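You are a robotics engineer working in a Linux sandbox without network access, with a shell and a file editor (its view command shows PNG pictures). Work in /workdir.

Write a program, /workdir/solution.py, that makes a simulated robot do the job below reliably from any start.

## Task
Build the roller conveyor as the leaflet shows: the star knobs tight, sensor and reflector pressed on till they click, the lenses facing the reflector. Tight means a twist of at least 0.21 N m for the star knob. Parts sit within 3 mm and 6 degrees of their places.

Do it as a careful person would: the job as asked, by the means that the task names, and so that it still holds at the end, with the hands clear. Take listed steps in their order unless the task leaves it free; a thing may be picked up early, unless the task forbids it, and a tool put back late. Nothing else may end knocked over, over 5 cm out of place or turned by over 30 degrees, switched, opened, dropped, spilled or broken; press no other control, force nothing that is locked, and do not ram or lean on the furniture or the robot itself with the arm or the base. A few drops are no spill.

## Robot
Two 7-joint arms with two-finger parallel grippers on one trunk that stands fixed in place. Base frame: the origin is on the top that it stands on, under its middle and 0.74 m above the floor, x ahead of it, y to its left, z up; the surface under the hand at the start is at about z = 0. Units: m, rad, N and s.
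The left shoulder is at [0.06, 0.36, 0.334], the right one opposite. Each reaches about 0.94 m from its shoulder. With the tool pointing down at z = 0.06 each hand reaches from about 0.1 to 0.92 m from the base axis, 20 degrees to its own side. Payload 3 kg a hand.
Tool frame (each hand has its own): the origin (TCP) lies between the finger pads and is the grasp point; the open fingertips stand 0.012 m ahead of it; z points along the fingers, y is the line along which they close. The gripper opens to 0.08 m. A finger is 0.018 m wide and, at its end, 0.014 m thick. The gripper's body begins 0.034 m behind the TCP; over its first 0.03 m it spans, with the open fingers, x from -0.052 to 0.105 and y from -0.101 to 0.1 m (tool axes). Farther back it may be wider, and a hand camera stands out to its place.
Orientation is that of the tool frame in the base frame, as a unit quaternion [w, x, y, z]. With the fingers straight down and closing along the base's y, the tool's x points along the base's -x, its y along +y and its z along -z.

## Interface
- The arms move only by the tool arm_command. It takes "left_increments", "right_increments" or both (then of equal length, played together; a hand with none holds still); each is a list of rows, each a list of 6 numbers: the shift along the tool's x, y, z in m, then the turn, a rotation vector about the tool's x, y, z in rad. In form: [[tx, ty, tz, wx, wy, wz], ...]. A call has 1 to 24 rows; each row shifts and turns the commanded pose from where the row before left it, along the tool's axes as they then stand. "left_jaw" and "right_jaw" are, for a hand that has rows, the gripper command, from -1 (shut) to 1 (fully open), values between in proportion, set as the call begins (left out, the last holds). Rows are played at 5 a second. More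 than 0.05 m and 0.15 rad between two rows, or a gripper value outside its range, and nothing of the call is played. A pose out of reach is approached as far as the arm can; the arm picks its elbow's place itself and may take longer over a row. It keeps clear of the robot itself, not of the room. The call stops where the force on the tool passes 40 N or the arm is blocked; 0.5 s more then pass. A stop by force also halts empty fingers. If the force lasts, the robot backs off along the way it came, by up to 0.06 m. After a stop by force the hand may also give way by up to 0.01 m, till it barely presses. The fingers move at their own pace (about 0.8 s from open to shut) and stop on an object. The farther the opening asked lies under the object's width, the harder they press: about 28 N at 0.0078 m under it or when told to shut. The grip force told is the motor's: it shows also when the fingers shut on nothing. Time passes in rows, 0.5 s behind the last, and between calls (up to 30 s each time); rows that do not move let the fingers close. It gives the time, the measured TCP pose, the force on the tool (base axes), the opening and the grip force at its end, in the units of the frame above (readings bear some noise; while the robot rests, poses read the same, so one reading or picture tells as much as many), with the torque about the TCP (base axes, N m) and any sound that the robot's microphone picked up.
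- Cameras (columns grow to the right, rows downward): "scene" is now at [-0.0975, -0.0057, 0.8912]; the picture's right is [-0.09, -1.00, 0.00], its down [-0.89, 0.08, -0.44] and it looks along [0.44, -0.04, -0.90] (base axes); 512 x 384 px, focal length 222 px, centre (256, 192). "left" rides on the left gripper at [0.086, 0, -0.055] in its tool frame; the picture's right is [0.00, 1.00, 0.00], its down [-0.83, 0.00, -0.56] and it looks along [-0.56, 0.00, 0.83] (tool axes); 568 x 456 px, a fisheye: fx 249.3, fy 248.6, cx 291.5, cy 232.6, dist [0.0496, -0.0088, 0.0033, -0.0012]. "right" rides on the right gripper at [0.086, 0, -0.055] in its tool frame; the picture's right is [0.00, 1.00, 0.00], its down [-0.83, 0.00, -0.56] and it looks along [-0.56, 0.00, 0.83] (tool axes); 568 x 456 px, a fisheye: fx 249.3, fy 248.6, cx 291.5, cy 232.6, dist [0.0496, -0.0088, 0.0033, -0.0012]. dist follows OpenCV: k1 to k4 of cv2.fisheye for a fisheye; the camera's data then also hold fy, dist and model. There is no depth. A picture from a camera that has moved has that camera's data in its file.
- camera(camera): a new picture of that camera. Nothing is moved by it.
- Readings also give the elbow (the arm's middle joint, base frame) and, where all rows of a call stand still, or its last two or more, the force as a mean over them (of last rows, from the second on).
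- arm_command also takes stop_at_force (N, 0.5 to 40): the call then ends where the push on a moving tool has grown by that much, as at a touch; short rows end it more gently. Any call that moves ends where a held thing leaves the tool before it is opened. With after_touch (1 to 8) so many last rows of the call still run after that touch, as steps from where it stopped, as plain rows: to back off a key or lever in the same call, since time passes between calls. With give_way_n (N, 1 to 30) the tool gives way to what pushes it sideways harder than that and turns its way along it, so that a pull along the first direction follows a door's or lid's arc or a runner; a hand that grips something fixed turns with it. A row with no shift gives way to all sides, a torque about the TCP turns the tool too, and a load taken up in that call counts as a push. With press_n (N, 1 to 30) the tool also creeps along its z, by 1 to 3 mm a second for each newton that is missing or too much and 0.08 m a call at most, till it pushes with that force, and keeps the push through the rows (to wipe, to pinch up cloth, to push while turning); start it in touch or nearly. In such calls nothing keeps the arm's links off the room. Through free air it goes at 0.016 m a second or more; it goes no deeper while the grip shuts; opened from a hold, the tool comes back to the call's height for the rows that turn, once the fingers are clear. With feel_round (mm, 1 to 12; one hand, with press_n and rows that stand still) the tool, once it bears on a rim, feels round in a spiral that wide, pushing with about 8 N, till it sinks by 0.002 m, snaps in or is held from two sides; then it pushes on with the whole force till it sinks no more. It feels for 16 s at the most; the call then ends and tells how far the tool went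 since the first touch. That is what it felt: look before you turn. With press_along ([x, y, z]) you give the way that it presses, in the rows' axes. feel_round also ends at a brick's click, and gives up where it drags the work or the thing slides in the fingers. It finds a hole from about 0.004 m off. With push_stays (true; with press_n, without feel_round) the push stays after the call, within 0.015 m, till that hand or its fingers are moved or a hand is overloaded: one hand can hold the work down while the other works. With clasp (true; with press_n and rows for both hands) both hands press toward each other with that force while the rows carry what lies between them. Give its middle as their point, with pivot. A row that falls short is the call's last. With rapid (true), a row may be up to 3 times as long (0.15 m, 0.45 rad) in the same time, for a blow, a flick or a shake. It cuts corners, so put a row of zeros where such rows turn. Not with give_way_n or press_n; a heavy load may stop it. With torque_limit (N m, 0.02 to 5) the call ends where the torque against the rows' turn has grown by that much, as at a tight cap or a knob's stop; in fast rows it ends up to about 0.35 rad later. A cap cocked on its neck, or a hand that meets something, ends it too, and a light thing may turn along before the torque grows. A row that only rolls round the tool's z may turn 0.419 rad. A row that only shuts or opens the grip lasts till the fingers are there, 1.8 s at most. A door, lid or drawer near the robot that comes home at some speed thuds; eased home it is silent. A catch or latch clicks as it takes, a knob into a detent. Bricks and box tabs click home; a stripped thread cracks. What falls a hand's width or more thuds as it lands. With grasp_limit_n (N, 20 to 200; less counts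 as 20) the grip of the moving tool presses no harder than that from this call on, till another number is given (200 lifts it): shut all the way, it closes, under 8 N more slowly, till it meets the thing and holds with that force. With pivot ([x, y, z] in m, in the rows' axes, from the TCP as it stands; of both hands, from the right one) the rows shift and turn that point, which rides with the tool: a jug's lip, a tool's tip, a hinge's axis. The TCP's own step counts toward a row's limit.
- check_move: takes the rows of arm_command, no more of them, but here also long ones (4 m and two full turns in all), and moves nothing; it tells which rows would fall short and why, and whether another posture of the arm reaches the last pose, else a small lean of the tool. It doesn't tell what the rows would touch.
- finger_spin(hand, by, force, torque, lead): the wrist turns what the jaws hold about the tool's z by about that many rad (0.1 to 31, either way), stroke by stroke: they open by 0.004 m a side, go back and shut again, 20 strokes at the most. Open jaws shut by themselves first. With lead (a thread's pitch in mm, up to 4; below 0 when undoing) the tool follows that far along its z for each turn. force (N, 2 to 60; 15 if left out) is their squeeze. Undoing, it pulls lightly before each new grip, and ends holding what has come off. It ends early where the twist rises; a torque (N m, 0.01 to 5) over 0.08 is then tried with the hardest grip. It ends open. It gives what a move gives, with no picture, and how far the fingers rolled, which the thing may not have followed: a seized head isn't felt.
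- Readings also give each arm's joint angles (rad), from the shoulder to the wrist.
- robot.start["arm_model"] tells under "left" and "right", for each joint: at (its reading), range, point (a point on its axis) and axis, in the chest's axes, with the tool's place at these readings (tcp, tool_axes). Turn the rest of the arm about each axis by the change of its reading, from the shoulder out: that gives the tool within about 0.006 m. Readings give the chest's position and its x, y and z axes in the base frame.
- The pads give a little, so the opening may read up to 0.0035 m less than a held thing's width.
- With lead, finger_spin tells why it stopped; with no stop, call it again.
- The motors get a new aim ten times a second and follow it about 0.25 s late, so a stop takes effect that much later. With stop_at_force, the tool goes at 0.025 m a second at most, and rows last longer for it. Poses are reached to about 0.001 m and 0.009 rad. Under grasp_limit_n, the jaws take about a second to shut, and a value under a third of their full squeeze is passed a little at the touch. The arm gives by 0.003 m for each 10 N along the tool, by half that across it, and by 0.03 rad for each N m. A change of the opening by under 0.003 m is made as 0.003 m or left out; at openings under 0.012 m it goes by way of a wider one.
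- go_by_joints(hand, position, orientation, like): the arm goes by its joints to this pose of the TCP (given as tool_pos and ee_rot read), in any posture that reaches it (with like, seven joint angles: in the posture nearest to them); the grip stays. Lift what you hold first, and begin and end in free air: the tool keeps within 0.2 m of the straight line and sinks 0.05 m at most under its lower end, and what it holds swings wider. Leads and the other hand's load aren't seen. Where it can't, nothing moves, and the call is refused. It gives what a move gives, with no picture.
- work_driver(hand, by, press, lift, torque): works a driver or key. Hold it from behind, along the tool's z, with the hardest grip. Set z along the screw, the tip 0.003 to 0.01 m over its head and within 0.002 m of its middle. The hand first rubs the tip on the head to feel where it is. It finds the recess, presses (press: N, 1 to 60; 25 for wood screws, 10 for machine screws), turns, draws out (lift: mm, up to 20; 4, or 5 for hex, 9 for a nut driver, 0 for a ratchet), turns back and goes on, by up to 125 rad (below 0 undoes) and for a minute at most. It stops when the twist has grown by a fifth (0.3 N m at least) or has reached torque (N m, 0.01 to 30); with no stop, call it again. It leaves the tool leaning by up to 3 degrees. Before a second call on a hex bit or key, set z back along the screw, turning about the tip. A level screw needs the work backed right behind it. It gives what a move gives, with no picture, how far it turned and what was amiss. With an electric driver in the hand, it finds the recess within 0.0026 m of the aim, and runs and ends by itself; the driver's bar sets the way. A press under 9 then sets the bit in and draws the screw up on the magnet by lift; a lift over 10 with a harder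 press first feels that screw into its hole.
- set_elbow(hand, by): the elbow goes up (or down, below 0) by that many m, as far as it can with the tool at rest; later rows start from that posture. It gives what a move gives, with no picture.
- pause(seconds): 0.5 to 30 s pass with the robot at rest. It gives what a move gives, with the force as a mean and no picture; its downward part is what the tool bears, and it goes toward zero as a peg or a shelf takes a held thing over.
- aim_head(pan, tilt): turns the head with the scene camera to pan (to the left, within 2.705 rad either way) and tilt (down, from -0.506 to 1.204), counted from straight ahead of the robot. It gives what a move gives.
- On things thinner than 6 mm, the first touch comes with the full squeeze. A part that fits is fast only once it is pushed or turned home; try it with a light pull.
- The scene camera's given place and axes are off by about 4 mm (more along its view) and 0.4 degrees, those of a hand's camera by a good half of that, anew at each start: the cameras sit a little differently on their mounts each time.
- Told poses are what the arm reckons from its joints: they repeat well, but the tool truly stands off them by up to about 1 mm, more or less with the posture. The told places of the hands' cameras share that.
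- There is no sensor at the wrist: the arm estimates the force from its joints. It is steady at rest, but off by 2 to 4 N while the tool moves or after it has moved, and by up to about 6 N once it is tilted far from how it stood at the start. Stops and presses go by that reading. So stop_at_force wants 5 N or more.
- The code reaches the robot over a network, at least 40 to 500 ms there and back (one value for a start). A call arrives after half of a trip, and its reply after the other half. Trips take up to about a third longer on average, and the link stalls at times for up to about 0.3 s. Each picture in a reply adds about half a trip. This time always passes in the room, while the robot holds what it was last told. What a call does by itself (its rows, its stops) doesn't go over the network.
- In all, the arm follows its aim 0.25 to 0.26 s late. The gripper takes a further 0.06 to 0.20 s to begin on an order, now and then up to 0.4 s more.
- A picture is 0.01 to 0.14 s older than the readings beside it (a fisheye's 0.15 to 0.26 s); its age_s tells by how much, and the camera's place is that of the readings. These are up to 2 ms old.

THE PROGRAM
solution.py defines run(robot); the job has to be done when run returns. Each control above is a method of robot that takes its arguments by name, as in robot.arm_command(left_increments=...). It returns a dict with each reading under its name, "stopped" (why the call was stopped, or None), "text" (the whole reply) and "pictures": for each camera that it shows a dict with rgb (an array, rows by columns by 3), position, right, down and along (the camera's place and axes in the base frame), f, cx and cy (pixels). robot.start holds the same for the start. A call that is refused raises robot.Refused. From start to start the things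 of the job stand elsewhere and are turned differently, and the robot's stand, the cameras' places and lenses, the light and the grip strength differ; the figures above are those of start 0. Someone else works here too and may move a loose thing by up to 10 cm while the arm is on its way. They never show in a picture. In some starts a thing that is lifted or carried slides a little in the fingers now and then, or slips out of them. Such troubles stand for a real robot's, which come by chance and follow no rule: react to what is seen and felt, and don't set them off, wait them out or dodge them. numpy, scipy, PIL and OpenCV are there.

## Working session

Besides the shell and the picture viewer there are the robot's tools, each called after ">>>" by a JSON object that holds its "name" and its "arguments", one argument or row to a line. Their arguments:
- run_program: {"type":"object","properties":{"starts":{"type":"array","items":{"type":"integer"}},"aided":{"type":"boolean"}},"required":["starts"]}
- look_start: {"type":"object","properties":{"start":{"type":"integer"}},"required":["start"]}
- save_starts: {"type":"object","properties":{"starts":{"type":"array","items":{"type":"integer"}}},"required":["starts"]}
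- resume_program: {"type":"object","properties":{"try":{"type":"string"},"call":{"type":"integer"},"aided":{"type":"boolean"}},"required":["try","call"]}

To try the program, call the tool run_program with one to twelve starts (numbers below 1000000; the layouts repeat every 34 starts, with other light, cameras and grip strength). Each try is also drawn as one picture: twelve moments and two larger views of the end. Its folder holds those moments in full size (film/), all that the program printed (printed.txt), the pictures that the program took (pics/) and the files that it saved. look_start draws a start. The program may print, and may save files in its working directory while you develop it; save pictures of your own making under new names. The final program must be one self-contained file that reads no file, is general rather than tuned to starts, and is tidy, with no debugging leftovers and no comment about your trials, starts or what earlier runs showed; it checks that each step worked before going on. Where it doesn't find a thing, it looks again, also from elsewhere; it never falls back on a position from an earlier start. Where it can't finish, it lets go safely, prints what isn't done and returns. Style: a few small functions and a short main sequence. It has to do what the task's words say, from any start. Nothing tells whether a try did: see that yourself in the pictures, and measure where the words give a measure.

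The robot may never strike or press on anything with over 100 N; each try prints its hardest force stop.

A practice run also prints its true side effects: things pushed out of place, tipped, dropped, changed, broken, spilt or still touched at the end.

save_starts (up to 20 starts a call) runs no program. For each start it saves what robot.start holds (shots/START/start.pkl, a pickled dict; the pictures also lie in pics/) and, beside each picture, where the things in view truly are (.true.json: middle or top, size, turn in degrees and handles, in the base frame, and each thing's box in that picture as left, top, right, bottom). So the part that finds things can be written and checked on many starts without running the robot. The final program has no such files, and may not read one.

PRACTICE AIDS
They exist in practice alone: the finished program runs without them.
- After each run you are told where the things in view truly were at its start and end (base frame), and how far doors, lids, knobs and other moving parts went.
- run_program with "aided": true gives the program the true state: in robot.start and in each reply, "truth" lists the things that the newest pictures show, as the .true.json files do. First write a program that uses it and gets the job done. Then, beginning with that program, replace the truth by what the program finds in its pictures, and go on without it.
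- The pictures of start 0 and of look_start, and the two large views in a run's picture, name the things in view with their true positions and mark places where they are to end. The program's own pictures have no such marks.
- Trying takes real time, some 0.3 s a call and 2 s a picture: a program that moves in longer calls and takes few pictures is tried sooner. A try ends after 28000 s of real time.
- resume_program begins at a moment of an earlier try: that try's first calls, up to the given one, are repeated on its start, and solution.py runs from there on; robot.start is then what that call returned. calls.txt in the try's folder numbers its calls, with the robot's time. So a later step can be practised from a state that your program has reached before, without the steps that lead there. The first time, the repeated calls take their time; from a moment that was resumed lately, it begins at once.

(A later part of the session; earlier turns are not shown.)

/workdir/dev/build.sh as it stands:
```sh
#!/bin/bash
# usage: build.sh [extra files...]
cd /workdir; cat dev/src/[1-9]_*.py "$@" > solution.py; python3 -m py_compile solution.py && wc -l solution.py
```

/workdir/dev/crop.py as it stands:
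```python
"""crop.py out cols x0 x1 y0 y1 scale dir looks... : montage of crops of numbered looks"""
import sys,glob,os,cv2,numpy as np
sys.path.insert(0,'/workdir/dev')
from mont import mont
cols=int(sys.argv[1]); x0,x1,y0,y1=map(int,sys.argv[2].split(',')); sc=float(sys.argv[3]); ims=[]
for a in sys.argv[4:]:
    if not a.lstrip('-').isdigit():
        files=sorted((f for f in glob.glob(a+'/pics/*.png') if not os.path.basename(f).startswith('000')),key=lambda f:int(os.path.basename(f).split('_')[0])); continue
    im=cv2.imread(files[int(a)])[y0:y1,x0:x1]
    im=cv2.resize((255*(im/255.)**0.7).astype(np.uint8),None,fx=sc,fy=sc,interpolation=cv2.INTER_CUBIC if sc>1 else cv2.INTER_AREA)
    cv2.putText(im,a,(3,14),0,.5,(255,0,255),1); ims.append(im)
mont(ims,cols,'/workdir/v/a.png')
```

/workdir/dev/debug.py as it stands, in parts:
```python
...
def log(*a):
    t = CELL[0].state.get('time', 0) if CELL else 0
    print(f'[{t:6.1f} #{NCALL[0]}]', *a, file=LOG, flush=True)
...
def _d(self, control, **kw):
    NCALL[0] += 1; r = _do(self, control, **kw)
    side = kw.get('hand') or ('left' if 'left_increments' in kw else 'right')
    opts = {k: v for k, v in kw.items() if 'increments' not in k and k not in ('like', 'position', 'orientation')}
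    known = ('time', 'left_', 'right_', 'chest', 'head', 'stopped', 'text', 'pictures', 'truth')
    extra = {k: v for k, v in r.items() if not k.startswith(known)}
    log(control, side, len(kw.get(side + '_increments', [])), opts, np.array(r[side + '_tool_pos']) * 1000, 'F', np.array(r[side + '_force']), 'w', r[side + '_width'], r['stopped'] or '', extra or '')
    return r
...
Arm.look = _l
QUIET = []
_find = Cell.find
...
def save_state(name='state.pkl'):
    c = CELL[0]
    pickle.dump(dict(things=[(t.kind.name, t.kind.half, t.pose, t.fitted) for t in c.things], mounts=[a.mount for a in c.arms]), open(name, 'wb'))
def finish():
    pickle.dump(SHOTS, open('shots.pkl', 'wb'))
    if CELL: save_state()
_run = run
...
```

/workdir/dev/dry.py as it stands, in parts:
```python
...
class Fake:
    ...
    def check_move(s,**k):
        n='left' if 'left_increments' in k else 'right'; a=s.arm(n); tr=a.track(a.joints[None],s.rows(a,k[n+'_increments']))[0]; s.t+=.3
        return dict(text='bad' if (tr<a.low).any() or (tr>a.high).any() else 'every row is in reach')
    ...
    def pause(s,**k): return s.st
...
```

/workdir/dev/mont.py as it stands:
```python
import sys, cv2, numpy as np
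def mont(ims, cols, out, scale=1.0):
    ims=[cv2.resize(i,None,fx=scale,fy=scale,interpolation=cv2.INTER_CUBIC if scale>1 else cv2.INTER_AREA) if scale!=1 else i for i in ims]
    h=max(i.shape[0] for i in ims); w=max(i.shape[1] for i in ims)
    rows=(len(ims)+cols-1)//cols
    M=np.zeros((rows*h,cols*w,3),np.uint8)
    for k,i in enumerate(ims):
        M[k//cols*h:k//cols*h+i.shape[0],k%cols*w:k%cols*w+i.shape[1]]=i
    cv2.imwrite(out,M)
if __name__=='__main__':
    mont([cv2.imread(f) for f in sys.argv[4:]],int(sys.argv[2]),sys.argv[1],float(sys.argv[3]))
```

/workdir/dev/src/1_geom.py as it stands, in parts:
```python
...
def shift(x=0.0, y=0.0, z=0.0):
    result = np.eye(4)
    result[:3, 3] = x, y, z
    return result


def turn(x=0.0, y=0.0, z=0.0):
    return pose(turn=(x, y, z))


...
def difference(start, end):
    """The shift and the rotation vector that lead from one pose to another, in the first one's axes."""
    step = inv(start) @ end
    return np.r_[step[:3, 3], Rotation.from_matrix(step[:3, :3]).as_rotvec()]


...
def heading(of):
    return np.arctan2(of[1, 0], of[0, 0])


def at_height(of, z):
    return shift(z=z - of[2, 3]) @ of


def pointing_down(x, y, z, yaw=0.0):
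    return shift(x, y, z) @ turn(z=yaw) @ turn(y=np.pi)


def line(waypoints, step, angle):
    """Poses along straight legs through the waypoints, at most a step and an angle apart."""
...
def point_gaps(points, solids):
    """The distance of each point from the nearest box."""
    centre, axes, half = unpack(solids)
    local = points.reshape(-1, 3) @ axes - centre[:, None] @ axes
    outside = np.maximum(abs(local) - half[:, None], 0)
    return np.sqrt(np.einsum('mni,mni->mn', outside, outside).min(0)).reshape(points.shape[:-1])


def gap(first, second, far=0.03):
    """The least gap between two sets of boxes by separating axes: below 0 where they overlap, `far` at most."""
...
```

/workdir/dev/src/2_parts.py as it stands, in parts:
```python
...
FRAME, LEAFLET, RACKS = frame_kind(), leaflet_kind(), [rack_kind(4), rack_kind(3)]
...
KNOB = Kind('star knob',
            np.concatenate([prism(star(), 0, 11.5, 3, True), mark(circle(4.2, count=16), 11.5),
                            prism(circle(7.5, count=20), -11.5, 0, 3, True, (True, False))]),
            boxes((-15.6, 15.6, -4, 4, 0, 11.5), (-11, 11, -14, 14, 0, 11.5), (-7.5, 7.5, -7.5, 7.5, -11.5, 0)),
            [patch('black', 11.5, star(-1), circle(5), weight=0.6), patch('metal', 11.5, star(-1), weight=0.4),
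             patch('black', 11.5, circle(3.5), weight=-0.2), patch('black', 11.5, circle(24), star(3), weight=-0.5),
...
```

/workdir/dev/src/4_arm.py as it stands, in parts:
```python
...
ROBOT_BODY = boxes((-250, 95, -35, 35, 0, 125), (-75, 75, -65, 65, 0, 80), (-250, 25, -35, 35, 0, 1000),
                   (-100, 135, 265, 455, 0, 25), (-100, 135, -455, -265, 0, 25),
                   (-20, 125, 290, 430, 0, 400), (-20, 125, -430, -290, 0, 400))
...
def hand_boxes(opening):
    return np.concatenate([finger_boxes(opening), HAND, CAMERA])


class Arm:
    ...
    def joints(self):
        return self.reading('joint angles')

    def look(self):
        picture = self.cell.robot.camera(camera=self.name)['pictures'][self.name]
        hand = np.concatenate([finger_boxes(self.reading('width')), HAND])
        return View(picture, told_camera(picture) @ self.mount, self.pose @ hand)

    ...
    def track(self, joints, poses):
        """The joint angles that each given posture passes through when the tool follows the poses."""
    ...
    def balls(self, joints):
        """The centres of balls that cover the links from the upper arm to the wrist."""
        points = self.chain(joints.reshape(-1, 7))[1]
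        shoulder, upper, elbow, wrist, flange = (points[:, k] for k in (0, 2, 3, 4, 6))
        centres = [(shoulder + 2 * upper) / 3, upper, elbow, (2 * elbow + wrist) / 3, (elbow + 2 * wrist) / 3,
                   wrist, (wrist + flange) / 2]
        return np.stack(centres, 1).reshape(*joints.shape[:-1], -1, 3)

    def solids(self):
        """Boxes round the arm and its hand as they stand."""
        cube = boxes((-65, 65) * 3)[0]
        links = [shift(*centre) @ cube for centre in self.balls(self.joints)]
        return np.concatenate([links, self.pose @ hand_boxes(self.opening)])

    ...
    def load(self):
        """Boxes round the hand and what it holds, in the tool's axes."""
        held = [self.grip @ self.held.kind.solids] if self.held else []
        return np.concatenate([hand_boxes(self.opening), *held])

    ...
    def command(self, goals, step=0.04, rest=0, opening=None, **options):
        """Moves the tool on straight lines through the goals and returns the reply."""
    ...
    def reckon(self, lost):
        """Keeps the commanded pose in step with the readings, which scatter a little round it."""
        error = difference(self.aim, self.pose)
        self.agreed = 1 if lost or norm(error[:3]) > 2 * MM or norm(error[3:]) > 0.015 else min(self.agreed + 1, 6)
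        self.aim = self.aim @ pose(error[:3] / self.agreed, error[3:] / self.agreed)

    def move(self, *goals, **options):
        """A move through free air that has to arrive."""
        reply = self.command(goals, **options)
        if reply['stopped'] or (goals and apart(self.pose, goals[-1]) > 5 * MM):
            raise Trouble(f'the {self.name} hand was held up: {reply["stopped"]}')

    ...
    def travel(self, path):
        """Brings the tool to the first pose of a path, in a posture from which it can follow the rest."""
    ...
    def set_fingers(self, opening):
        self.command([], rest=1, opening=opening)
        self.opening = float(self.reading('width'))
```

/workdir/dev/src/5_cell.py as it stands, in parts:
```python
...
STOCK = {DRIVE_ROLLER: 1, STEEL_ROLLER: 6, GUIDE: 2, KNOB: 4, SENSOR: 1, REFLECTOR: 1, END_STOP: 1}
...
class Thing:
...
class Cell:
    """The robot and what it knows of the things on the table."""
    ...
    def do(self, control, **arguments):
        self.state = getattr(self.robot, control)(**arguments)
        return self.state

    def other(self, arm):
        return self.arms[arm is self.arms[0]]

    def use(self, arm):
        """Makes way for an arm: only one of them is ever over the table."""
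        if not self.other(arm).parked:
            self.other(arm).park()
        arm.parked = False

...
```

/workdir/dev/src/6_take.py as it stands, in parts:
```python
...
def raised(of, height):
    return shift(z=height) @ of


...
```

View /workdir/v/a.png

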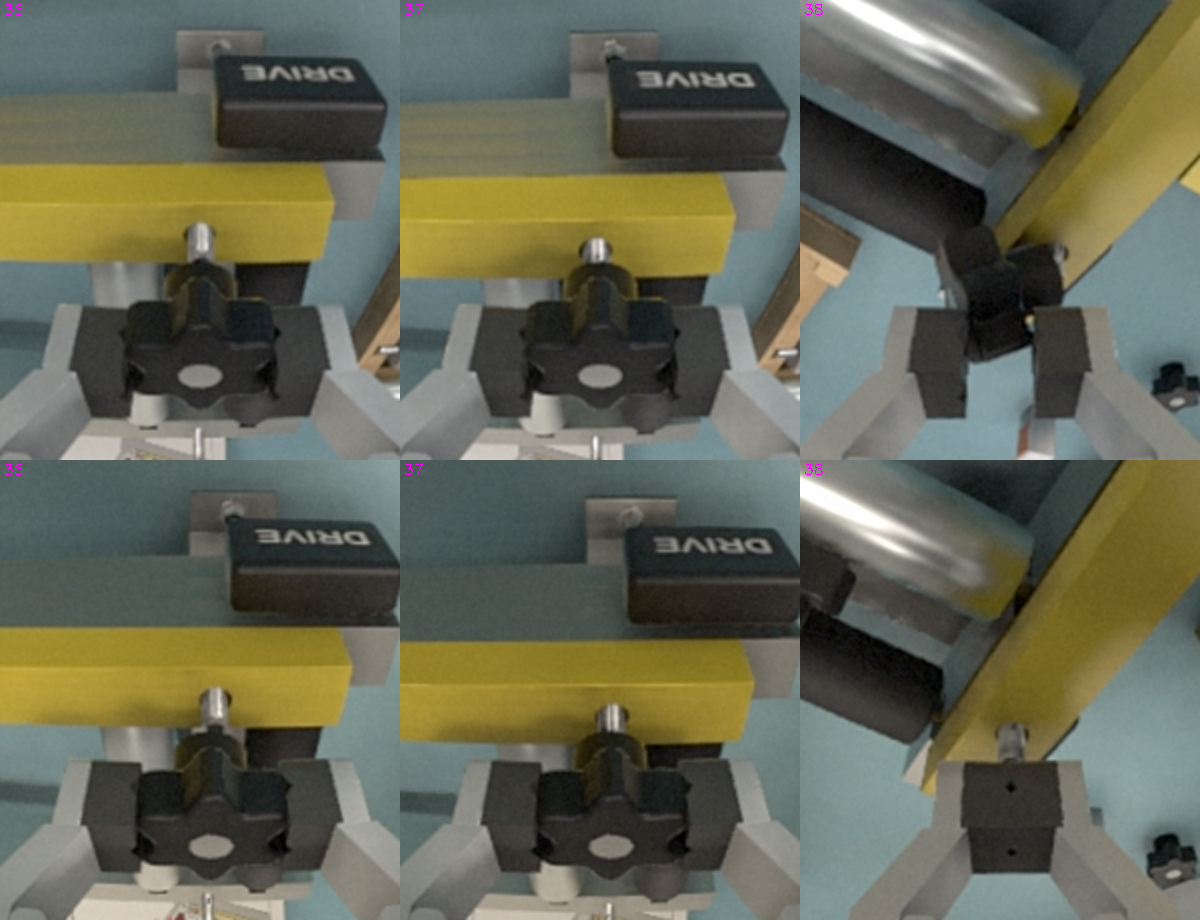

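```bash
cd /workdir && python3 - <<'E'
s=open('dev/debug.py').read()
s=s.replace("extra = {k: v for k, v in r.items() if not k.startswith(known)}","extra = {k: v for k, v in r.items() if not k.startswith(known) and 'joints allow' not in k}\n    SNAP[NCALL[0]] = snapshot()")
s=s.replace("np.array(r[side + '_force']), 'w'","np.array(r[side + '_force']), 'T', r[side + '_ft_torque'][2], 'w'")
s=s.replace("r['stopped'] or ''","(r['stopped'] or '').replace('; the commanded pose now lies on the row\\'s line, as far along as the tool got', '')")
s=s.replace("QUIET = []","""SNAP = {}
KINDS = [FRAME, LEAFLET, *RACKS, *STOCK]
def snapshot():
    c = CELL[0]
    ix = lambda t: None if t is None else c.things.index(t) if t in c.things else None
    return dict(things=[(KINDS.index(t.kind), {k: v for k, v in vars(t).items() if k != 'kind'}) for t in c.things], model=c.robot.start['arm_model'],
                arms=[{k: (ix(v) if k == 'held' else v) for k, v in vars(a).items() if k in ('aim', 'agreed', 'opening', 'held', 'grip', 'mount', 'parked', 'resting')} for a in c.arms])
def restore(robot, folder, call):
    snaps = pickle.load(open(f'/workdir/runs/{folder}/snaps.pkl', 'rb')); s = snaps[min(k for k in snaps if k > call) if call + 1 in snaps and False else max(k for k in snaps if k <= call)]
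    robot.start.setdefault('arm_model', s['model'])
    c = Cell(robot); NCALL[0] = call
    for k, v in s['things']:
        t = Thing(KINDS[k], v['pose']); vars(t).update(v); c.things.append(t)
    c.frame, c.leaflet = [next(t for t in c.things if t.kind is k) for k in (FRAME, LEAFLET)]
    for a, v in zip(c.arms, s['arms']):
        vars(a).update(v); a.held = None if v['held'] is None else c.things[v['held']]; a.aim = a.pose
    return c
QUIET = []""")
s=s.replace("    if CELL: save_state()","    pickle.dump(SNAP, open('snaps.pkl', 'wb'))\n    if CELL: save_state()")
open('dev/debug.py','w').write(s)
E
cat > /tmp/m.py <<'E'
def run(robot):
    print('arm_model' in robot.start)
    robot.start.setdefault('arm_model', pickle.load(open('/workdir/shots/5/start.pkl','rb'))['arm_model'])
    cell = Cell(robot); arm = cell.arms[1]; arm.opening = 0
    def roll(by, **k):
        n = int(abs(by) / 0.3) + 1
        r = cell.do('arm_command', right_increments=[[0,0,0,0,0,by/n]]*n, **k); arm.reckon(True); return r
    P = arm.pose
    arm.move(raised(P, 0.01))
    roll(-4*np.pi/3)
    arm.move(raised(shift(0.0,0.0) @ P @ turn(z=-4*np.pi/3), 0.0), rest=1)
    arm.look()
    arm.command([raised(arm.aim, -0.012)], stop_at_force=6)
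    arm.look()
    for k in range(5):
        roll(np.pi/3, press_n=5, torque_limit=0.2)
    arm.look()
    arm.command([], rest=1, opening=0.038)
    arm.look()
    for k in range(2):
        r = cell.do('finger_spin', hand=arm.name, by=12, force=15, torque=0.3, lead=1); arm.reckon(True); arm.look()
E
dev/build.sh /tmp/m.py dev/debug.py
```

```text
1117 solution.py
```

>>> {"name": "resume_program", "arguments": {
  "try": "010_start5",
  "call": 124
}}

```text
start 5: the program ran to its end; ended at 294 s after 18 calls; force stops 0; side effects: none; picture: runs/011_start5/film.png
truly, at the start (base frame, m): drive roller middle [0.441, 0.267, 0.02], turned -97.0 degrees; steel roller middle [0.395, 0.273, 0.02], turned -97.0 degrees; steel roller middle [0.487, 0.262, 0.02], turned -97.0 degrees; steel roller middle [0.532, 0.256, 0.02], turned -97.0 degrees; steel roller middle [0.358, -0.399, 0.02], turned -90.0 degrees; steel roller middle [0.404, -0.399, 0.02], turned -90.0 degrees; steel roller middle [0.45, -0.399, 0.02], turned -90.0 degrees; side guide middle [0.189, -0.065, 0.008], turned -78.0 degrees; side guide middle [0.275, -0.07, 0.008], turned -88.0 degrees; end stop middle [0.206, -0.314, 0.023], turned 6.0 degrees; star knob middle [0.176, 0.193, 0.012], turned -112.0 degrees; star knob middle [0.257, -0.256, 0.012], turned -75.0 degrees; star knob middle [0.278, 0.201, 0.012], turned -61.0 degrees; star knob middle [0.284, -0.336, 0.012], turned -68.0 degrees; light sensor middle [0.281, -0.403, 0.018], turned -104.0 degrees; reflector middle [0.214, 0.283, 0.018], turned -83.0 degrees
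truly, at the end (base frame, m): drive roller middle [0.407, 0.114, 0.052], turned 180.0 degrees; steel roller middle [0.407, 0.065, 0.052], turned 0.0 degrees; steel roller middle [0.487, 0.262, 0.02], turned -97.0 degrees; steel roller middle [0.532, 0.256, 0.02], turned -97.0 degrees; steel roller middle [0.45, -0.399, 0.02], turned -90.0 degrees; side guide middle [0.331, -0.031, 0.068], turned -90.0 degrees; side guide middle [0.275, -0.07, 0.008], turned -88.0 degrees; end stop middle [0.206, -0.314, 0.023], turned 6.0 degrees; star knob middle [0.176, 0.193, 0.012], turned -112.0 degrees; star knob middle [0.257, -0.256, 0.012], turned -75.0 degrees; star knob middle [0.331, 0.089, 0.089], turned -56.0 degrees; star knob middle [0.284, -0.336, 0.012], turned -68.0 degrees; reflector middle [0.214, 0.283, 0.018], turned -83.0 degrees; roller holder middle [0.464, 0.265, 0.011], turned -97.0 degrees; leaflet middle [0.681, -0.1, 0.133], turned -89.0 degrees
True
```

```bash
cd /workdir && cut -c1-330 runs/011_start5/log.txt; python3 dev/crop.py 3 190,390,150,380 2 runs/011_start5 -6 -5 -4 -3 -2 -1
```

```text
[ 174.3 #1] arm_command right 1 {} [332.   88.8 123.2] F [ 0.9  0.3 -0.3] T -0.04 w 0.0275  
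[ 177.8 #2] arm_command right 14 {} [332.2  88.6 122.7] F [0.  0.5 1. ] T -0.07 w 0.0275  
[ 178.8 #3] arm_command right 2 {} [331.8  88.9 113.2] F [ 0.2  0.6 -0.2] T 0.12 w 0.0275  
[ 178.8 #4] look right 0
[ 180.4 #5] arm_command right 1 {'stop_at_force': 6} [331.8  89.2 107.4] F [-0.3  0.7  1.8] T 0.08 w 0.0275 stopped in row 1 (right hand): the force on the tool changed by as much as was asked 
[ 180.4 #6] look right 1
[ 182.1 #7] arm_command right 4 {'press_n': 5, 'torque_limit': 0.2} [331.7  89.2 107.3] F [ 1.1 -0.7  4.1] T 0.05 w 0.0275  
[ 183.5 #8] arm_command right 4 {'press_n': 5, 'torque_limit': 0.2} [331.8  88.4 107.3] F [ 0.3 -1.3  5. ] T -0.03 w 0.0275  
[ 184.9 #9] arm_command right 4 {'press_n': 5, 'torque_limit': 0.2} [332.2  88.7 107.3] F [ 0.6 -0.2  4.7] T -0.03 w 0.0275  
[ 186.8 #10] arm_command right 4 {'press_n': 5, 'torque_limit': 0.2} [331.1  89.1 104.5] F [-1.   0.8 -1.8] T 0.07 w 0.0275  
[ 188.6 #11] arm_command right 4 {'press_n': 5, 'torque_limit': 0.2} [331.1  88.4 104. ] F [-3.5 -2.6  5.3] T -0.15 w 0.0275  
[ 188.6 #12] look right 2
[ 190.8 #13] arm_command right 1 {'right_jaw': -0.050000000000000044} [331.1  88.4 103.9] F [1.  0.  2.9] T -0.07 w 0.0377  
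[ 190.8 #14] look right 3
[ 242.1 #15] finger_spin right 0 {'hand': 'right', 'by': 12, 'force': 15, 'torque': 0.3, 'lead': 1} [330.2  89.3 103.6] F [-0.7  0.5  1.7] T 0.04 w 0.0435  {'fingers rolled': 12.008, 'strokes': 5}
[ 242.1 #16] look right 4
[ 293.8 #17] finger_spin right 0 {'hand': 'right', 'by': 12, 'force': 15, 'torque': 0.3, 'lead': 1} [330.7  89.4 101.7] F [1.8 0.7 0.1] T -0.07 w 0.0428  {'fingers rolled': 12.008, 'strokes': 5}
[ 293.8 #18] look right 5
```

View /workdir/v/a.png

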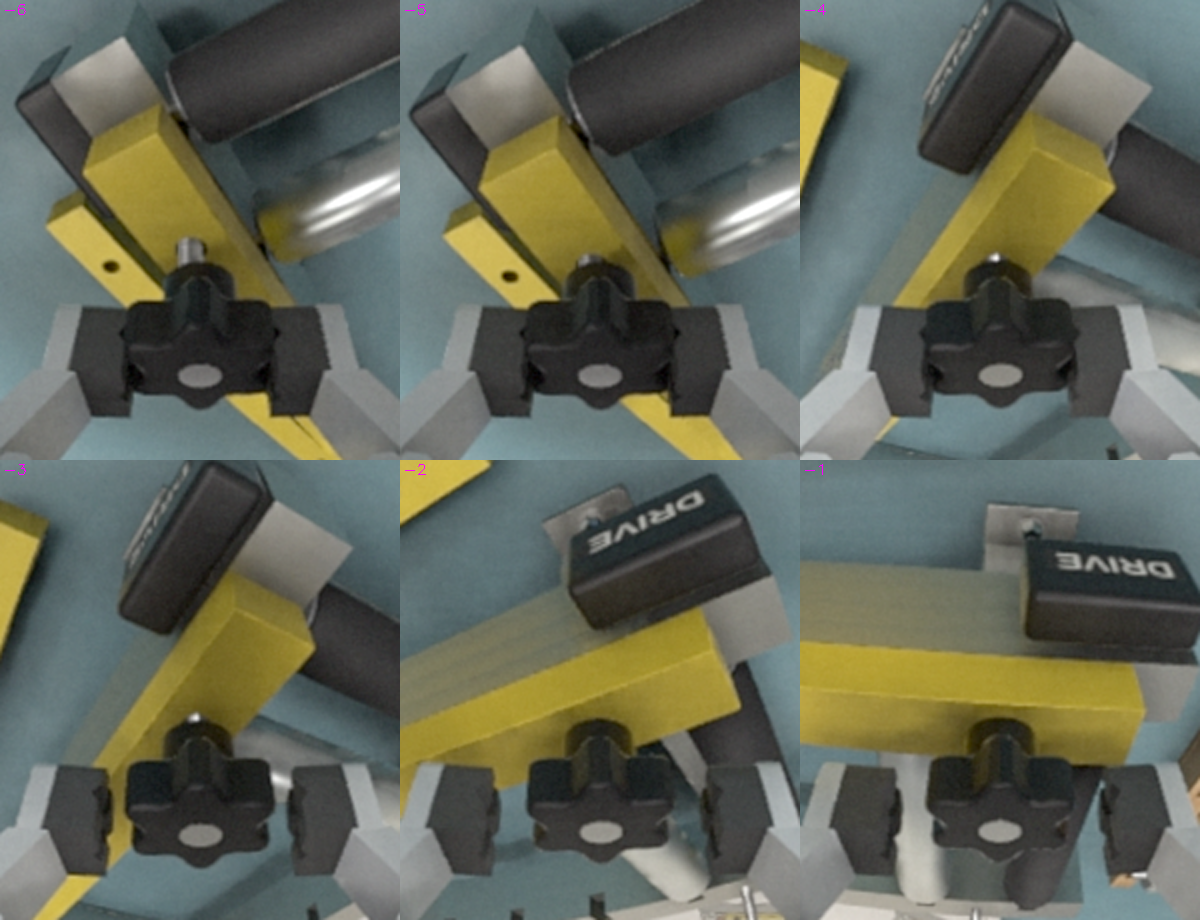

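```bash
cd /workdir && cat > /tmp/m.py <<'E'
def run(robot):
    cell = Cell(robot); arm = cell.arms[1]; arm.opening = 0
    def roll(by, **k):
        n = int(abs(by) / 0.3) + 1
        r = cell.do('arm_command', right_increments=[[0,0,0,0,0,by/n]]*n, **k); arm.reckon(True); return r
    arm.command([], rest=2, press_n=8, feel_round=2)
    arm.look()
    roll(np.pi/3, press_n=5)
    for k in range(4):
        r = cell.do('finger_spin', hand=arm.name, by=31, force=15, torque=0.35, lead=1); arm.reckon(True); arm.look()
        if r['stopped']: break
    log(r['text'][-700:])
E
dev/build.sh /tmp/m.py dev/debug.py
```

```text
1108 solution.py
```

>>> {"name": "resume_program", "arguments": {
  "try": "010_start25",
  "call": 127
}}

```text
start 25: the program ran to its end; ended at 378 s after 9 calls; force stops 0; side effects: none; picture: runs/012_start25/film.png
truly, at the start (base frame, m): drive roller middle [0.441, 0.396, 0.02], turned -75.0 degrees; steel roller middle [0.397, 0.384, 0.02], turned -75.0 degrees; steel roller middle [0.485, 0.408, 0.02], turned -75.0 degrees; steel roller middle [0.53, 0.42, 0.02], turned -75.0 degrees; steel roller middle [0.42, -0.334, 0.02], turned -62.0 degrees; steel roller middle [0.461, -0.312, 0.02], turned -62.0 degrees; steel roller middle [0.502, -0.291, 0.02], turned -62.0 degrees; side guide middle [0.193, 0.097, 0.008], turned -88.0 degrees; side guide middle [0.252, 0.021, 0.008], turned -89.0 degrees; end stop middle [0.165, -0.226, 0.023], turned 36.0 degrees; star knob middle [0.17, 0.291, 0.012], turned -109.0 degrees; star knob middle [0.291, -0.179, 0.012], turned -115.0 degrees; star knob middle [0.301, 0.315, 0.012], turned -65.0 degrees; star knob middle [0.269, -0.233, 0.012], turned -99.0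 degrees; light sensor middle [0.293, -0.301, 0.018], turned -109.0 degrees; reflector middle [0.229, 0.293, 0.018], turned -66.0 degrees
truly, at the end (base frame, m): drive roller middle [0.408, 0.213, 0.052], turned 180.0 degrees; steel roller middle [0.396, 0.384, 0.02], turned -74.0 degrees; steel roller middle [0.485, 0.408, 0.02], turned -74.0 degrees; steel roller middle [0.408, 0.166, 0.052], turned 180.0 degrees; steel roller middle [0.461, -0.312, 0.02], turned -62.0 degrees; steel roller middle [0.502, -0.291, 0.02], turned -62.0 degrees; side guide middle [0.331, 0.069, 0.068], turned -90.0 degrees; side guide middle [0.252, 0.021, 0.008], turned -89.0 degrees; end stop middle [0.165, -0.226, 0.023], turned 36.0 degrees; star knob middle [0.17, 0.291, 0.012], turned -109.0 degrees; star knob middle [0.291, -0.179, 0.012], turned -115.0 degrees; star knob middle [0.331, 0.189, 0.087], turned -154.0 degrees; star knob middle [0.269, -0.233, 0.012], turned -99.0 degrees; light sensor middle [0.293, -0.301, 0.018], turned -109.0 degrees; reflector middle [0.229, 0.293, 0.018], turned -66.0 degrees; roller holder middle [0.463, 0.402, 0.011], turned -74.0 degrees
```

```bash
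cd /workdir; cut -c1-430 runs/012_start25/log.txt
```

```text
[ 211.6 #1] arm_command right 2 {'press_n': 8, 'feel_round': 2} [330.1 190.  101.8] F [ 1.5 -0.8 -0.9] T 0.1 w 0.0275 stopped in row 2 (right hand): it sank and bears again, or is held from two sides; the commanded pose is now the measured one {'the right tool went since the first touch': [-0.0019, 0.0002, -0.0032]}
[ 211.6 #2] look right 0
[ 213.9 #3] arm_command right 4 {'press_n': 5} [330.7 191.2 101.6] F [2.4 0.9 5. ] T 0.13 w 0.0275  
[ 277.3 #4] finger_spin right 0 {'hand': 'right', 'by': 31, 'force': 15, 'torque': 0.35, 'lead': 1} [331.  190.3 103.6] F [ 0.   1.6 -0.7] T -0.06 w 0.0435  {'fingers rolled': 15.708, 'strokes': 6}
[ 277.3 #5] look right 1
[ 341.3 #6] finger_spin right 0 {'hand': 'right', 'by': 31, 'force': 15, 'torque': 0.35, 'lead': 1} [332.2 189.5 106.4] F [ 1.6  1.1 -0.8] T 0.04 w 0.0432  {'fingers rolled': 15.708, 'strokes': 6}
[ 341.3 #7] look right 2
[ 377.7 #8] finger_spin right 0 {'hand': 'right', 'by': 31, 'force': 15, 'torque': 0.35, 'lead': 1} [331.2 190.  106.7] F [ 0.1  0.2 -2.3] T 0.03 w 0.0432 the twist at the wrist rose to the torque asked for {'fingers rolled': 5.428, 'strokes': 4}
[ 377.7 #9] look right 3
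[ 377.7 #9] eft_finger_force: 0.0
left_joint angles: [-1.431, -0.677, 0.372, 2.587, 0.244, 1.208, -0.625]
left_elbow: [0.0709, 0.2191, 0.6292]
right_tool_pos: [0.3312, 0.19, 0.1067]
right_ee_rot: [0.011, -0.227, 0.974, -0.012]
right_force: [0.1, 0.2, -2.3]
right_mean force: [0.12, 0.24, -2.43]
right_ft_torque: [-0.07, 0.16, 0.03]
right_width: 0.0432
right_finger_force: 0.2
right_joint angles: [1.031, 0.515, 0.087, 1.974, -0.122, 0.661, 0.749]
right_elbow: [0.17, -0.161, 0.5679]
chest position: [-0.0001, -0.0002, 0.334]
chest axes: [[1.0, 0.0, 0.0], [0.0, 1.0, 0.0], [0.0, 0.0, 1.0]]
head pan, tilt: [0.07, 1.126]
fingers rolled: 5.428
strokes: 4
stopped: the twist at the wrist rose to the torque asked for
```

```bash
cd /workdir && tail -3 runs/012_start25/calls.txt
cat > /tmp/m.py <<'E'
def run(robot):
    cell = Cell(robot); arm = cell.arms[1]; arm.opening = 0.043
    def roll(by, step=0.4, rest=0, **k):
        n = int(abs(by) / step - 1e-6) + 1; h = heading(arm.pose)
        r = cell.do('arm_command', right_increments=[[0,0,0,0,0,by/n]]*n + [[0]*6]*rest, **k); arm.reckon(True)
        log('      turned', round((h - heading(arm.pose) + np.pi) % (2*np.pi) - np.pi, 3), r['right_finger_force'], arm.joints[6]); return r
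    arm.move(pointing_down(0.3313, 0.1896, 0.0985, heading(arm.pose @ turn(y=np.pi))), rest=1)
    arm.look()
    arm.set_fingers(0)
    roll(-2.0)
    roll(0.3); roll(0.3); roll(0.3)
    roll(2.0, torque_limit=0.15)
    roll(-1.5)
    roll(0.6)
    for k in range(22):
        r = roll(0.06)
    arm.look()
    roll(0.5, 0.06)
    arm.look()
    arm.set_fingers(0.04)
    arm.look()
E
dev/build.sh /tmp/m.py dev/debug.py
```

```text
134 341.6 s camera
135 377.7 s finger_spin
136 378.1 s camera
1117 solution.py
```

>>> {"name": "resume_program", "arguments": {
  "try": "012_start25",
  "call": 136
}}

```text
start 25: the program ran to its end; ended at 420 s after 37 calls; force stops 0; side effects: none; picture: runs/013_start25/film.png
truly, at the start (base frame, m): drive roller middle [0.441, 0.396, 0.02], turned -75.0 degrees; steel roller middle [0.397, 0.384, 0.02], turned -75.0 degrees; steel roller middle [0.485, 0.408, 0.02], turned -75.0 degrees; steel roller middle [0.53, 0.42, 0.02], turned -75.0 degrees; steel roller middle [0.42, -0.334, 0.02], turned -62.0 degrees; steel roller middle [0.461, -0.312, 0.02], turned -62.0 degrees; steel roller middle [0.502, -0.291, 0.02], turned -62.0 degrees; side guide middle [0.193, 0.097, 0.008], turned -88.0 degrees; side guide middle [0.252, 0.021, 0.008], turned -89.0 degrees; end stop middle [0.165, -0.226, 0.023], turned 36.0 degrees; star knob middle [0.17, 0.291, 0.012], turned -109.0 degrees; star knob middle [0.291, -0.179, 0.012], turned -115.0 degrees; star knob middle [0.301, 0.315, 0.012], turned -65.0 degrees; star knob middle [0.269, -0.233, 0.012], turned -99.0 degrees; light sensor middle [0.293, -0.301, 0.018], turned -109.0 degrees; reflector middle [0.229, 0.293, 0.018], turned -66.0 degrees
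truly, at the end (base frame, m): drive roller middle [0.408, 0.213, 0.052], turned 180.0 degrees; steel roller middle [0.396, 0.384, 0.02], turned -74.0 degrees; steel roller middle [0.485, 0.408, 0.02], turned -74.0 degrees; steel roller middle [0.408, 0.166, 0.052], turned 180.0 degrees; steel roller middle [0.502, -0.291, 0.02], turned -62.0 degrees; side guide middle [0.331, 0.069, 0.068], turned -90.0 degrees; side guide middle [0.252, 0.021, 0.008], turned -89.0 degrees; end stop middle [0.165, -0.226, 0.023], turned 36.0 degrees; star knob middle [0.17, 0.291, 0.012], turned -109.0 degrees; star knob middle [0.291, -0.179, 0.012], turned -115.0 degrees; star knob middle [0.331, 0.189, 0.087], turned -170.0 degrees; star knob middle [0.269, -0.233, 0.012], turned -99.0 degrees; light sensor middle [0.293, -0.301, 0.018], turned -109.0 degrees; reflector middle [0.229, 0.293, 0.018], turned -66.0 degrees; roller holder middle [0.463, 0.402, 0.011], turned -74.0 degrees; leaflet middle [0.663, 0.033, 0.133], turned -89.0 degrees
```

```bash
cd /workdir; paste - - < <(grep -v look runs/013_start25/log.txt | sed 's/arm_command right//; s/^\[ *[0-9.]* #[0-9]*\] *turned/turned/') | cut -c1-230
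```

```text
[ 379.5 #1]  2 {} [331.4 189.6  98.6] F [-0.2 -0.9 -0.5] T 0.19 w 0.0432  	[ 381.4 #3]  1 {'right_jaw': -1.0} [331.3 189.9  98.7] F [-0.2  1.2 -0.1] T 0.1 w 0.0275  
[ 383.2 #4]  5 {} [331.4 189.6  98.3] F [ 1.7 -0.2 -0.3] T 0.18 w 0.0275  	turned -2.003 35.8 -1.066
[ 384.4 #5]  1 {} [331.4 189.6  98.4] F [ 0.3 -0.9  0.6] T 0.23 w 0.0275  	turned 0.298 35.7 -0.799
[ 385.5 #6]  1 {} [331.4 189.6  98.4] F [-0.6 -0.8 -0.1] T 0.15 w 0.0275  	turned 0.303 36.4 -0.527
[ 386.6 #7]  1 {} [331.4 189.7  98.5] F [-0.4 -0.8 -1.1] T 0.0 w 0.0275  	turned 0.3 36.3 -0.257
[ 388.0 #8]  5 {'torque_limit': 0.15} [331.4 189.8  98.6] F [ 0.5 -0.7  0.6] T 0.16 w 0.0275 stopped in row 3 (right hand): the torque grew by the amount asked; the commanded pose is now the measured one 	turned 0.512 36.5 0.202
[ 389.6 #9]  4 {} [331.4 189.7  98.3] F [ 0.8 -0.9 -0.5] T 0.11 w 0.0275  	turned -1.502 36.3 -1.138
[ 390.9 #10]  2 {} [331.4 189.7  98.4] F [-0.2  1.2 -0.5] T -0.04 w 0.0275  	turned 0.609 35.9 -0.592
[ 392.0 #11]  1 {} [331.4 189.7  98.4] F [ 2.   1.5 -0.5] T 0.1 w 0.0275  	turned 0.052 35.5 -0.545
[ 393.0 #12]  1 {} [331.4 189.7  98.4] F [ 1.3  0.3 -0.5] T 0.03 w 0.0275  	turned 0.064 36.5 -0.487
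[ 394.1 #13]  1 {} [331.4 189.7  98.4] F [ 0.7 -0.9  0.1] T 0.02 w 0.0275  	turned 0.054 35.6 -0.438
[ 395.1 #14]  1 {} [331.4 189.7  98.5] F [ 1.4 -0.3 -0.5] T 0.14 w 0.0275  	turned 0.062 35.7 -0.38
[ 396.2 #15]  1 {} [331.4 189.7  98.5] F [ 0.7 -0.5  0.4] T 0.11 w 0.0275  	turned 0.057 37.0 -0.332
[ 397.3 #16]  1 {} [331.4 189.7  98.5] F [ 0.4  1.5 -0.9] T 0.03 w 0.0275  	turned 0.064 35.7 -0.276
[ 398.4 #17]  1 {} [331.4 189.7  98.5] F [ 1.5  0.4 -1.7] T 0.11 w 0.0275  	turned 0.059 35.9 -0.22
[ 399.4 #18]  1 {} [331.4 189.7  98.5] F [ 0.2 -0.3 -1.5] T 0.08 w 0.0275  	turned 0.059 36.1 -0.168
[ 400.6 #19]  1 {} [331.4 189.8  98.5] F [0.9 0.1 0. ] T 0.11 w 0.0275  	turned 0.064 35.8 -0.112
[ 401.6 #20]  1 {} [331.4 189.8  98.5] F [ 0.5 -0.2 -1. ] T 0.08 w 0.0275  	turned 0.058 36.3 -0.059
[ 402.7 #21]  1 {} [331.4 189.8  98.5] F [ 0.   0.7 -0.6] T 0.33 w 0.0275  	turned 0.06 36.1 -0.005
[ 403.8 #22]  1 {} [331.4 189.8  98.5] F [ 0.5 -0.1  0.8] T 0.35 w 0.0275  	turned 0.06 35.9 0.049
[ 404.8 #23]  1 {} [331.4 189.8  98.5] F [1.  0.  0.4] T 0.27 w 0.0275  	turned 0.062 36.0 0.105
[ 405.9 #24]  1 {} [331.4 189.8  98.5] F [0.4 0.3 1.1] T 0.17 w 0.0275  	turned 0.058 35.5 0.157
[ 406.9 #25]  1 {} [331.4 189.8  98.6] F [ 1.   0.2 -0.2] T 0.25 w 0.0275  	turned 0.056 35.5 0.208
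[ 407.9 #26]  1 {} [331.4 189.8  98.6] F [ 0.8  0.2 -1.8] T 0.2 w 0.0275  	turned 0.062 35.8 0.262
[ 409.1 #27]  1 {} [331.4 189.8  98.6] F [ 2.3  1.  -1.4] T 0.25 w 0.0275  	turned 0.065 35.6 0.319
[ 410.3 #28]  1 {} [331.4 189.8  98.6] F [ 0.7  0.2 -1.4] T 0.31 w 0.0275  	turned 0.054 35.9 0.368
[ 411.3 #29]  1 {} [331.4 189.8  98.6] F [-0.3 -0.1 -0.8] T 0.44 w 0.0275  	turned 0.056 36.7 0.421
[ 412.4 #30]  1 {} [331.4 189.9  98.6] F [ 2.1 -0.3 -1.5] T 0.25 w 0.0275  	turned 0.063 35.8 0.478
[ 413.5 #31]  1 {} [331.4 189.9  98.6] F [ 2.  -0.3 -0.5] T 0.05 w 0.0275  	turned 0.06 35.7 0.531
[ 414.5 #32]  1 {} [331.4 189.9  98.6] F [ 1.  -3.2  1.1] T 0.43 w 0.0275  	turned 0.057 36.0 0.579
[ 417.7 #34]  9 {} [331.4 190.   98.7] F [ 2.7  3.2 -1.6] T 0.78 w 0.0275  	turned 0.488 36.0 1.018
[ 419.5 #36]  1 {'right_jaw': 0.0} [331.5 189.9  98.7] F [ 1.   0.9 -0.7] T 0.18 w 0.0397  	
```

```bash
cd /workdir && cat > /tmp/m.py <<'E'
def run(robot):
    cell = Cell(robot); arm = cell.arms[1]; arm.opening = 0.043
    tot = [0]
    def twist():
        T = [robot.pause(seconds=0.5)['right_ft_torque'][2] for _ in range(8)]
        return f'{np.mean(T):.2f} sd {np.std(T):.2f} {T[0]} {T[-1]}'
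    def roll(by, step=0.4, rest=0, **k):
        n = int(abs(by) / step - 1e-6) + 1; h = heading(arm.pose)
        r = cell.do('arm_command', right_increments=[[0,0,0,0,0,by/n]]*n + [[0]*6]*rest, **k); arm.reckon(True)
        tot[0] += (h - heading(arm.pose) + np.pi) % (2*np.pi) - np.pi
        log('      at', round(tot[0], 2), twist(), r['right_width'], r['stopped'], r.get('sound')); return r
    arm.move(pointing_down(0.3313, 0.1896, 0.0985, heading(arm.pose @ turn(y=np.pi))), rest=1)
    log('at open', twist())
    arm.set_fingers(0)
    log('at shut', twist())
    roll(-2.0)
    for k in range(5): roll(0.4)
    arm.set_fingers(0.04); log('at open', twist()); roll(-np.pi*2/3); arm.set_fingers(0); log('at shut', twist())
    for k in range(9): roll(0.3)
    arm.look()
    arm.set_fingers(0.04); log('at open', twist())
E
dev/build.sh /tmp/m.py dev/debug.py
```

```text
1117 solution.py
```

>>> {"name": "resume_program", "arguments": {
  "try": "012_start25",
  "call": 136
}}

```text
start 25: the program ran to its end; ended at 632 s after 190 calls; force stops 0; side effects: none; picture: runs/014_start25/film.png
truly, at the start (base frame, m): drive roller middle [0.441, 0.396, 0.02], turned -75.0 degrees; steel roller middle [0.397, 0.384, 0.02], turned -75.0 degrees; steel roller middle [0.485, 0.408, 0.02], turned -75.0 degrees; steel roller middle [0.53, 0.42, 0.02], turned -75.0 degrees; steel roller middle [0.42, -0.334, 0.02], turned -62.0 degrees; steel roller middle [0.461, -0.312, 0.02], turned -62.0 degrees; steel roller middle [0.502, -0.291, 0.02], turned -62.0 degrees; side guide middle [0.193, 0.097, 0.008], turned -88.0 degrees; side guide middle [0.252, 0.021, 0.008], turned -89.0 degrees; end stop middle [0.165, -0.226, 0.023], turned 36.0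 degrees; star knob middle [0.17, 0.291, 0.012], turned -109.0 degrees; star knob middle [0.291, -0.179, 0.012], turned -115.0 degrees; star knob middle [0.301, 0.315, 0.012], turned -65.0 degrees; star knob middle [0.269, -0.233, 0.012], turned -99.0 degrees; light sensor middle [0.293, -0.301, 0.018], turned -109.0 degrees; reflector middle [0.229, 0.293, 0.018], turned -66.0 degrees
truly, at the end (base frame, m): drive roller middle [0.408, 0.213, 0.052], turned 180.0 degrees; steel roller middle [0.396, 0.384, 0.02], turned -74.0 degrees; steel roller middle [0.485, 0.408, 0.02], turned -74.0 degrees; steel roller middle [0.408, 0.166, 0.052], turned 180.0 degrees; steel roller middle [0.42, -0.334, 0.02], turned -62.0 degrees; steel roller middle [0.461, -0.312, 0.02], turned -62.0 degrees; steel roller middle [0.502, -0.291, 0.02], turned -62.0 degrees; side guide middle [0.331, 0.069, 0.068], turned -90.0 degrees; side guide middle [0.252, 0.021, 0.008], turned -89.0 degrees; end stop middle [0.165, -0.226, 0.023], turned 36.0 degrees; star knob middle [0.17, 0.291, 0.012], turned -109.0 degrees; star knob middle [0.291, -0.179, 0.012], turned -115.0 degrees; star knob middle [0.331, 0.189, 0.087], turned 175.0 degrees; star knob middle [0.269, -0.233, 0.012], turned -99.0 degrees; reflector middle [0.229, 0.293, 0.018], turned -66.0 degrees; roller holder middle [0.463, 0.402, 0.011], turned -74.0 degrees
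```

```bash
cd /workdir; grep " at \|sound\|crack" runs/014_start25/log.txt | cut -c1-230
```

```text
[ 379.5 #1] at open 0.19 sd 0.01 0.18 0.18
[ 391.9 #2] at shut 0.13 sd 0.18 0.25 -0.19
[ 404.6 #3]       at -2.0 0.10 sd 0.01 0.12 0.1 0.0275 None None
[ 416.4 #4]       at -1.6 0.03 sd 0.01 0.02 0.02 0.0275 None None
[ 428.3 #5]       at -1.2 0.24 sd 0.01 0.23 0.24 0.0275 None None
[ 440.1 #6]       at -0.8 0.07 sd 0.01 0.06 0.08 0.0275 None None
[ 451.9 #7]       at -0.4 0.23 sd 0.03 0.26 0.18 0.0275 None None
[ 463.8 #8]       at -0.01 0.14 sd 0.12 0.04 0.3 0.0275 None None
[ 475.8 #9] at open 0.04 sd 0.01 0.04 0.05
[ 488.6 #10]       at -2.11 0.02 sd 0.01 0.01 0.03 0.0394 None None
[ 500.9 #11] at shut 0.20 sd 0.13 0.19 0.17
[ 512.7 #12]       at -1.83 0.22 sd 0.20 0.25 0.24 0.0275 None None
[ 524.7 #13]       at -1.54 0.52 sd 0.29 0.93 0.65 0.0275 None None
[ 536.6 #14]       at -1.23 0.23 sd 0.27 0.32 0.7 0.0301 None None
[ 548.4 #15]       at -0.92 -0.17 sd 0.18 -0.3 -0.25 0.0307 None None
[ 560.3 #16]       at -0.61 -0.12 sd 0.13 0.07 -0.37 0.0285 None None
[ 572.0 #17]       at -0.34 0.40 sd 0.14 0.45 0.27 0.0294 None None
[ 583.9 #18]       at -0.03 0.10 sd 0.17 0.12 0.14 0.0307 None None
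[ 595.8 #19]       at 0.28 -0.28 sd 0.18 0.06 -0.15 0.0294 None None
[ 607.7 #20]       at 0.56 0.41 sd 0.07 0.5 0.48 0.0275 None None
[ 620.7 #22] at open 0.07 sd 0.01 0.08 0.08
```

```bash
cd /workdir
cat > /tmp/m.py <<'E'
def run(robot):
    cell = Cell(robot)
    for arm in cell.arms:
        arm.move(at_height(arm.aim, 0.38), pointing_down(0.42, arm.side * 0.42, 0.38))
        arm.resting = arm.solids()
    out = []
    for arm in cell.arms[::-1]:
        cell.use(arm); s = -arm.side
        arm.travel([pointing_down(0.38, s * 0.1, 0.22)])
        for x, y, yaw, z in product((0.17, 0.21, 0.25), (0.1, 0.22, 0.3, 0.38), (-0.7, 0, 0.7), (0.03,)):
            goal = pointing_down(x, s * y, z, yaw)
            poses = line([arm.aim, at_height(goal, 0.22), goal], 1, 1)
            rows = [difference(a, b).round(6).tolist() for a, b in zip(poses, poses[1:])]
            t = robot.check_move(**{f'{arm.name}_increments': rows})['text']
            full = line(poses, 0.02, 0.1); tr = arm.track(arm.joints[None], full)[0]
            g = gap(full[:, None] @ hand_boxes(0.08), ROBOT_BODY, 0.2); gb = point_gaps(arm.balls(tr), np.concatenate([ROBOT_BODY, cell.other(arm).resting])).min()
            log(arm.name, x, y, yaw, f'hand {g*1000:.0f} link {gb*1000:.0f} spare {np.minimum(tr-arm.low, arm.high-tr).min():.2f}', 'OK' if 'every row is in reach' in t else t.replace('\n', ' ')[-330:])
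            out.append((arm.name, goal, tr, t))
    pickle.dump(out, open('cm.pkl', 'wb'))
E
dev/build.sh /tmp/m.py dev/debug.py
```

```text
1115 solution.py
```

>>> {"name": "run_program", "arguments": {
  "starts": [5]
}}

```text
start 5: the program ran to its end; ended at 38 s after 86 calls; force stops 0; side effects: none; picture: runs/015_start5/film.png
truly, at the start (base frame, m): drive roller middle [0.441, 0.267, 0.02], turned -97.0 degrees; steel roller middle [0.395, 0.273, 0.02], turned -97.0 degrees; steel roller middle [0.487, 0.262, 0.02], turned -97.0 degrees; steel roller middle [0.532, 0.256, 0.02], turned -97.0 degrees; steel roller middle [0.358, -0.399, 0.02], turned -90.0 degrees; steel roller middle [0.404, -0.399, 0.02], turned -90.0 degrees; steel roller middle [0.45, -0.399, 0.02], turned -90.0 degrees; side guide middle [0.189, -0.065, 0.008], turned -78.0 degrees; side guide middle [0.275, -0.07, 0.008], turned -88.0 degrees; end stop middle [0.206, -0.314, 0.023], turned 6.0 degrees; star knob middle [0.176, 0.193, 0.012], turned -112.0 degrees; star knob middle [0.257, -0.256, 0.012], turned -75.0 degrees; star knob middle [0.278, 0.201, 0.012], turned -61.0 degrees; star knob middle [0.284, -0.336, 0.012], turned -68.0 degrees; light sensor middle [0.281, -0.403, 0.018], turned -104.0 degrees; reflector middle [0.214, 0.283, 0.018], turned -83.0 degrees
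truly, at the end (base frame, m): drive roller middle [0.441, 0.267, 0.02], turned -97.0 degrees; steel roller middle [0.395, 0.273, 0.02], turned -97.0 degrees; steel roller middle [0.487, 0.262, 0.02], turned -97.0 degrees; steel roller middle [0.532, 0.256, 0.02], turned -97.0 degrees; steel roller middle [0.358, -0.399, 0.02], turned -90.0 degrees; steel roller middle [0.404, -0.399, 0.02], turned -90.0 degrees; steel roller middle [0.45, -0.399, 0.02], turned -90.0 degrees; side guide middle [0.189, -0.065, 0.008], turned -78.0 degrees; side guide middle [0.275, -0.07, 0.008], turned -88.0 degrees; end stop middle [0.206, -0.314, 0.023], turned 6.0 degrees; star knob middle [0.176, 0.193, 0.012], turned -112.0 degrees; star knob middle [0.257, -0.256, 0.012], turned -75.0 degrees; star knob middle [0.278, 0.201, 0.012], turned -61.0 degrees; star knob middle [0.284, -0.336, 0.012], turned -68.0 degrees; light sensor middle [0.281, -0.403, 0.018], turned -104.0 degrees; reflector middle [0.214, 0.283, 0.018], turned -83.0 degrees
```

```bash
cd /workdir && grep " hand .* link" runs/015_start5/log.txt | cut -c14- | grep -v OK | head -3; grep " hand .* link" runs/015_start5/log.txt | cut -c14- | grep right | awk '{printf "%s %s %s h%s l%s s%s %s\n",$2,$3,$4,$6,$8,$10,($11=="OK"?"OK":"NO")}' | paste - - - 
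```

```text
ight 0.17 0.22 -0.7 hand -17 link 104 spare -0.36 right hand would fall short: row 1, 2 (row 1: the arm would meet the other arm; short by 0.044 m and 0.122 rad; no clear posture reaches the last pose from here; it does with the tool turned by [0.332, 0.401, 0.0] rad about the base axes)
ight 0.17 0.22 0 hand 18 link 103 spare 0.30 right hand would fall short: row 1, 2 (row 1: the arm would meet the other arm; short by 0.012 m and 0.0 rad; another posture of the arm reaches the last pose)
ight 0.17 0.22 0.7 hand -21 link 101 spare 0.88 right hand would fall short: row 1, 2 (row 1: the arm would meet the other arm; short by 0.047 m and 0.14 rad; no clear posture reaches the last pose from here; it does with the tool turned by [0.401, 0.332, 0.0] rad about the base axes)
0.17 0.22 -0.7 h-17 l104 s-0.36 NO	0.17 0.22 0 h18 l103 s0.30 NO	0.17 0.22 0.7 h-21 l101 s0.88 NO
0.17 0.3 -0.7 h-53 l58 s-0.32 NO	0.17 0.3 0 h-28 l59 s0.34 NO	0.17 0.3 0.7 h-43 l60 s0.81 NO
0.17 0.38 -0.7 h-43 l46 s-0.26 NO	0.17 0.38 0 h-68 l48 s0.41 NO	0.17 0.38 0.7 h-53 l49 s0.59 NO
0.21 0.22 -0.7 h-3 l103 s-0.28 NO	0.21 0.22 0.7 h4 l101 s0.89 NO	0.21 0.3 -0.7 h-13 l90 s-0.25 NO
0.21 0.3 0 h-28 l92 s0.41 NO	0.21 0.3 0.7 h-3 l93 s0.80 NO	0.21 0.38 -0.7 h-5 l83 s-0.19 NO
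0.21 0.38 0 h-28 l85 s0.48 NO	0.21 0.38 0.7 h-13 l86 s0.57 NO	0.25 0.3 -0.7 h27 l96 s-0.18 NO
0.25 0.3 0 h12 l95 s0.48 NO	0.25 0.38 -0.7 h27 l99 s-0.12 NO	0.25 0.38 0 h12 l97 s0.55 NO
0.25 0.38 0.7 h27 l96 s0.53 NO		
```

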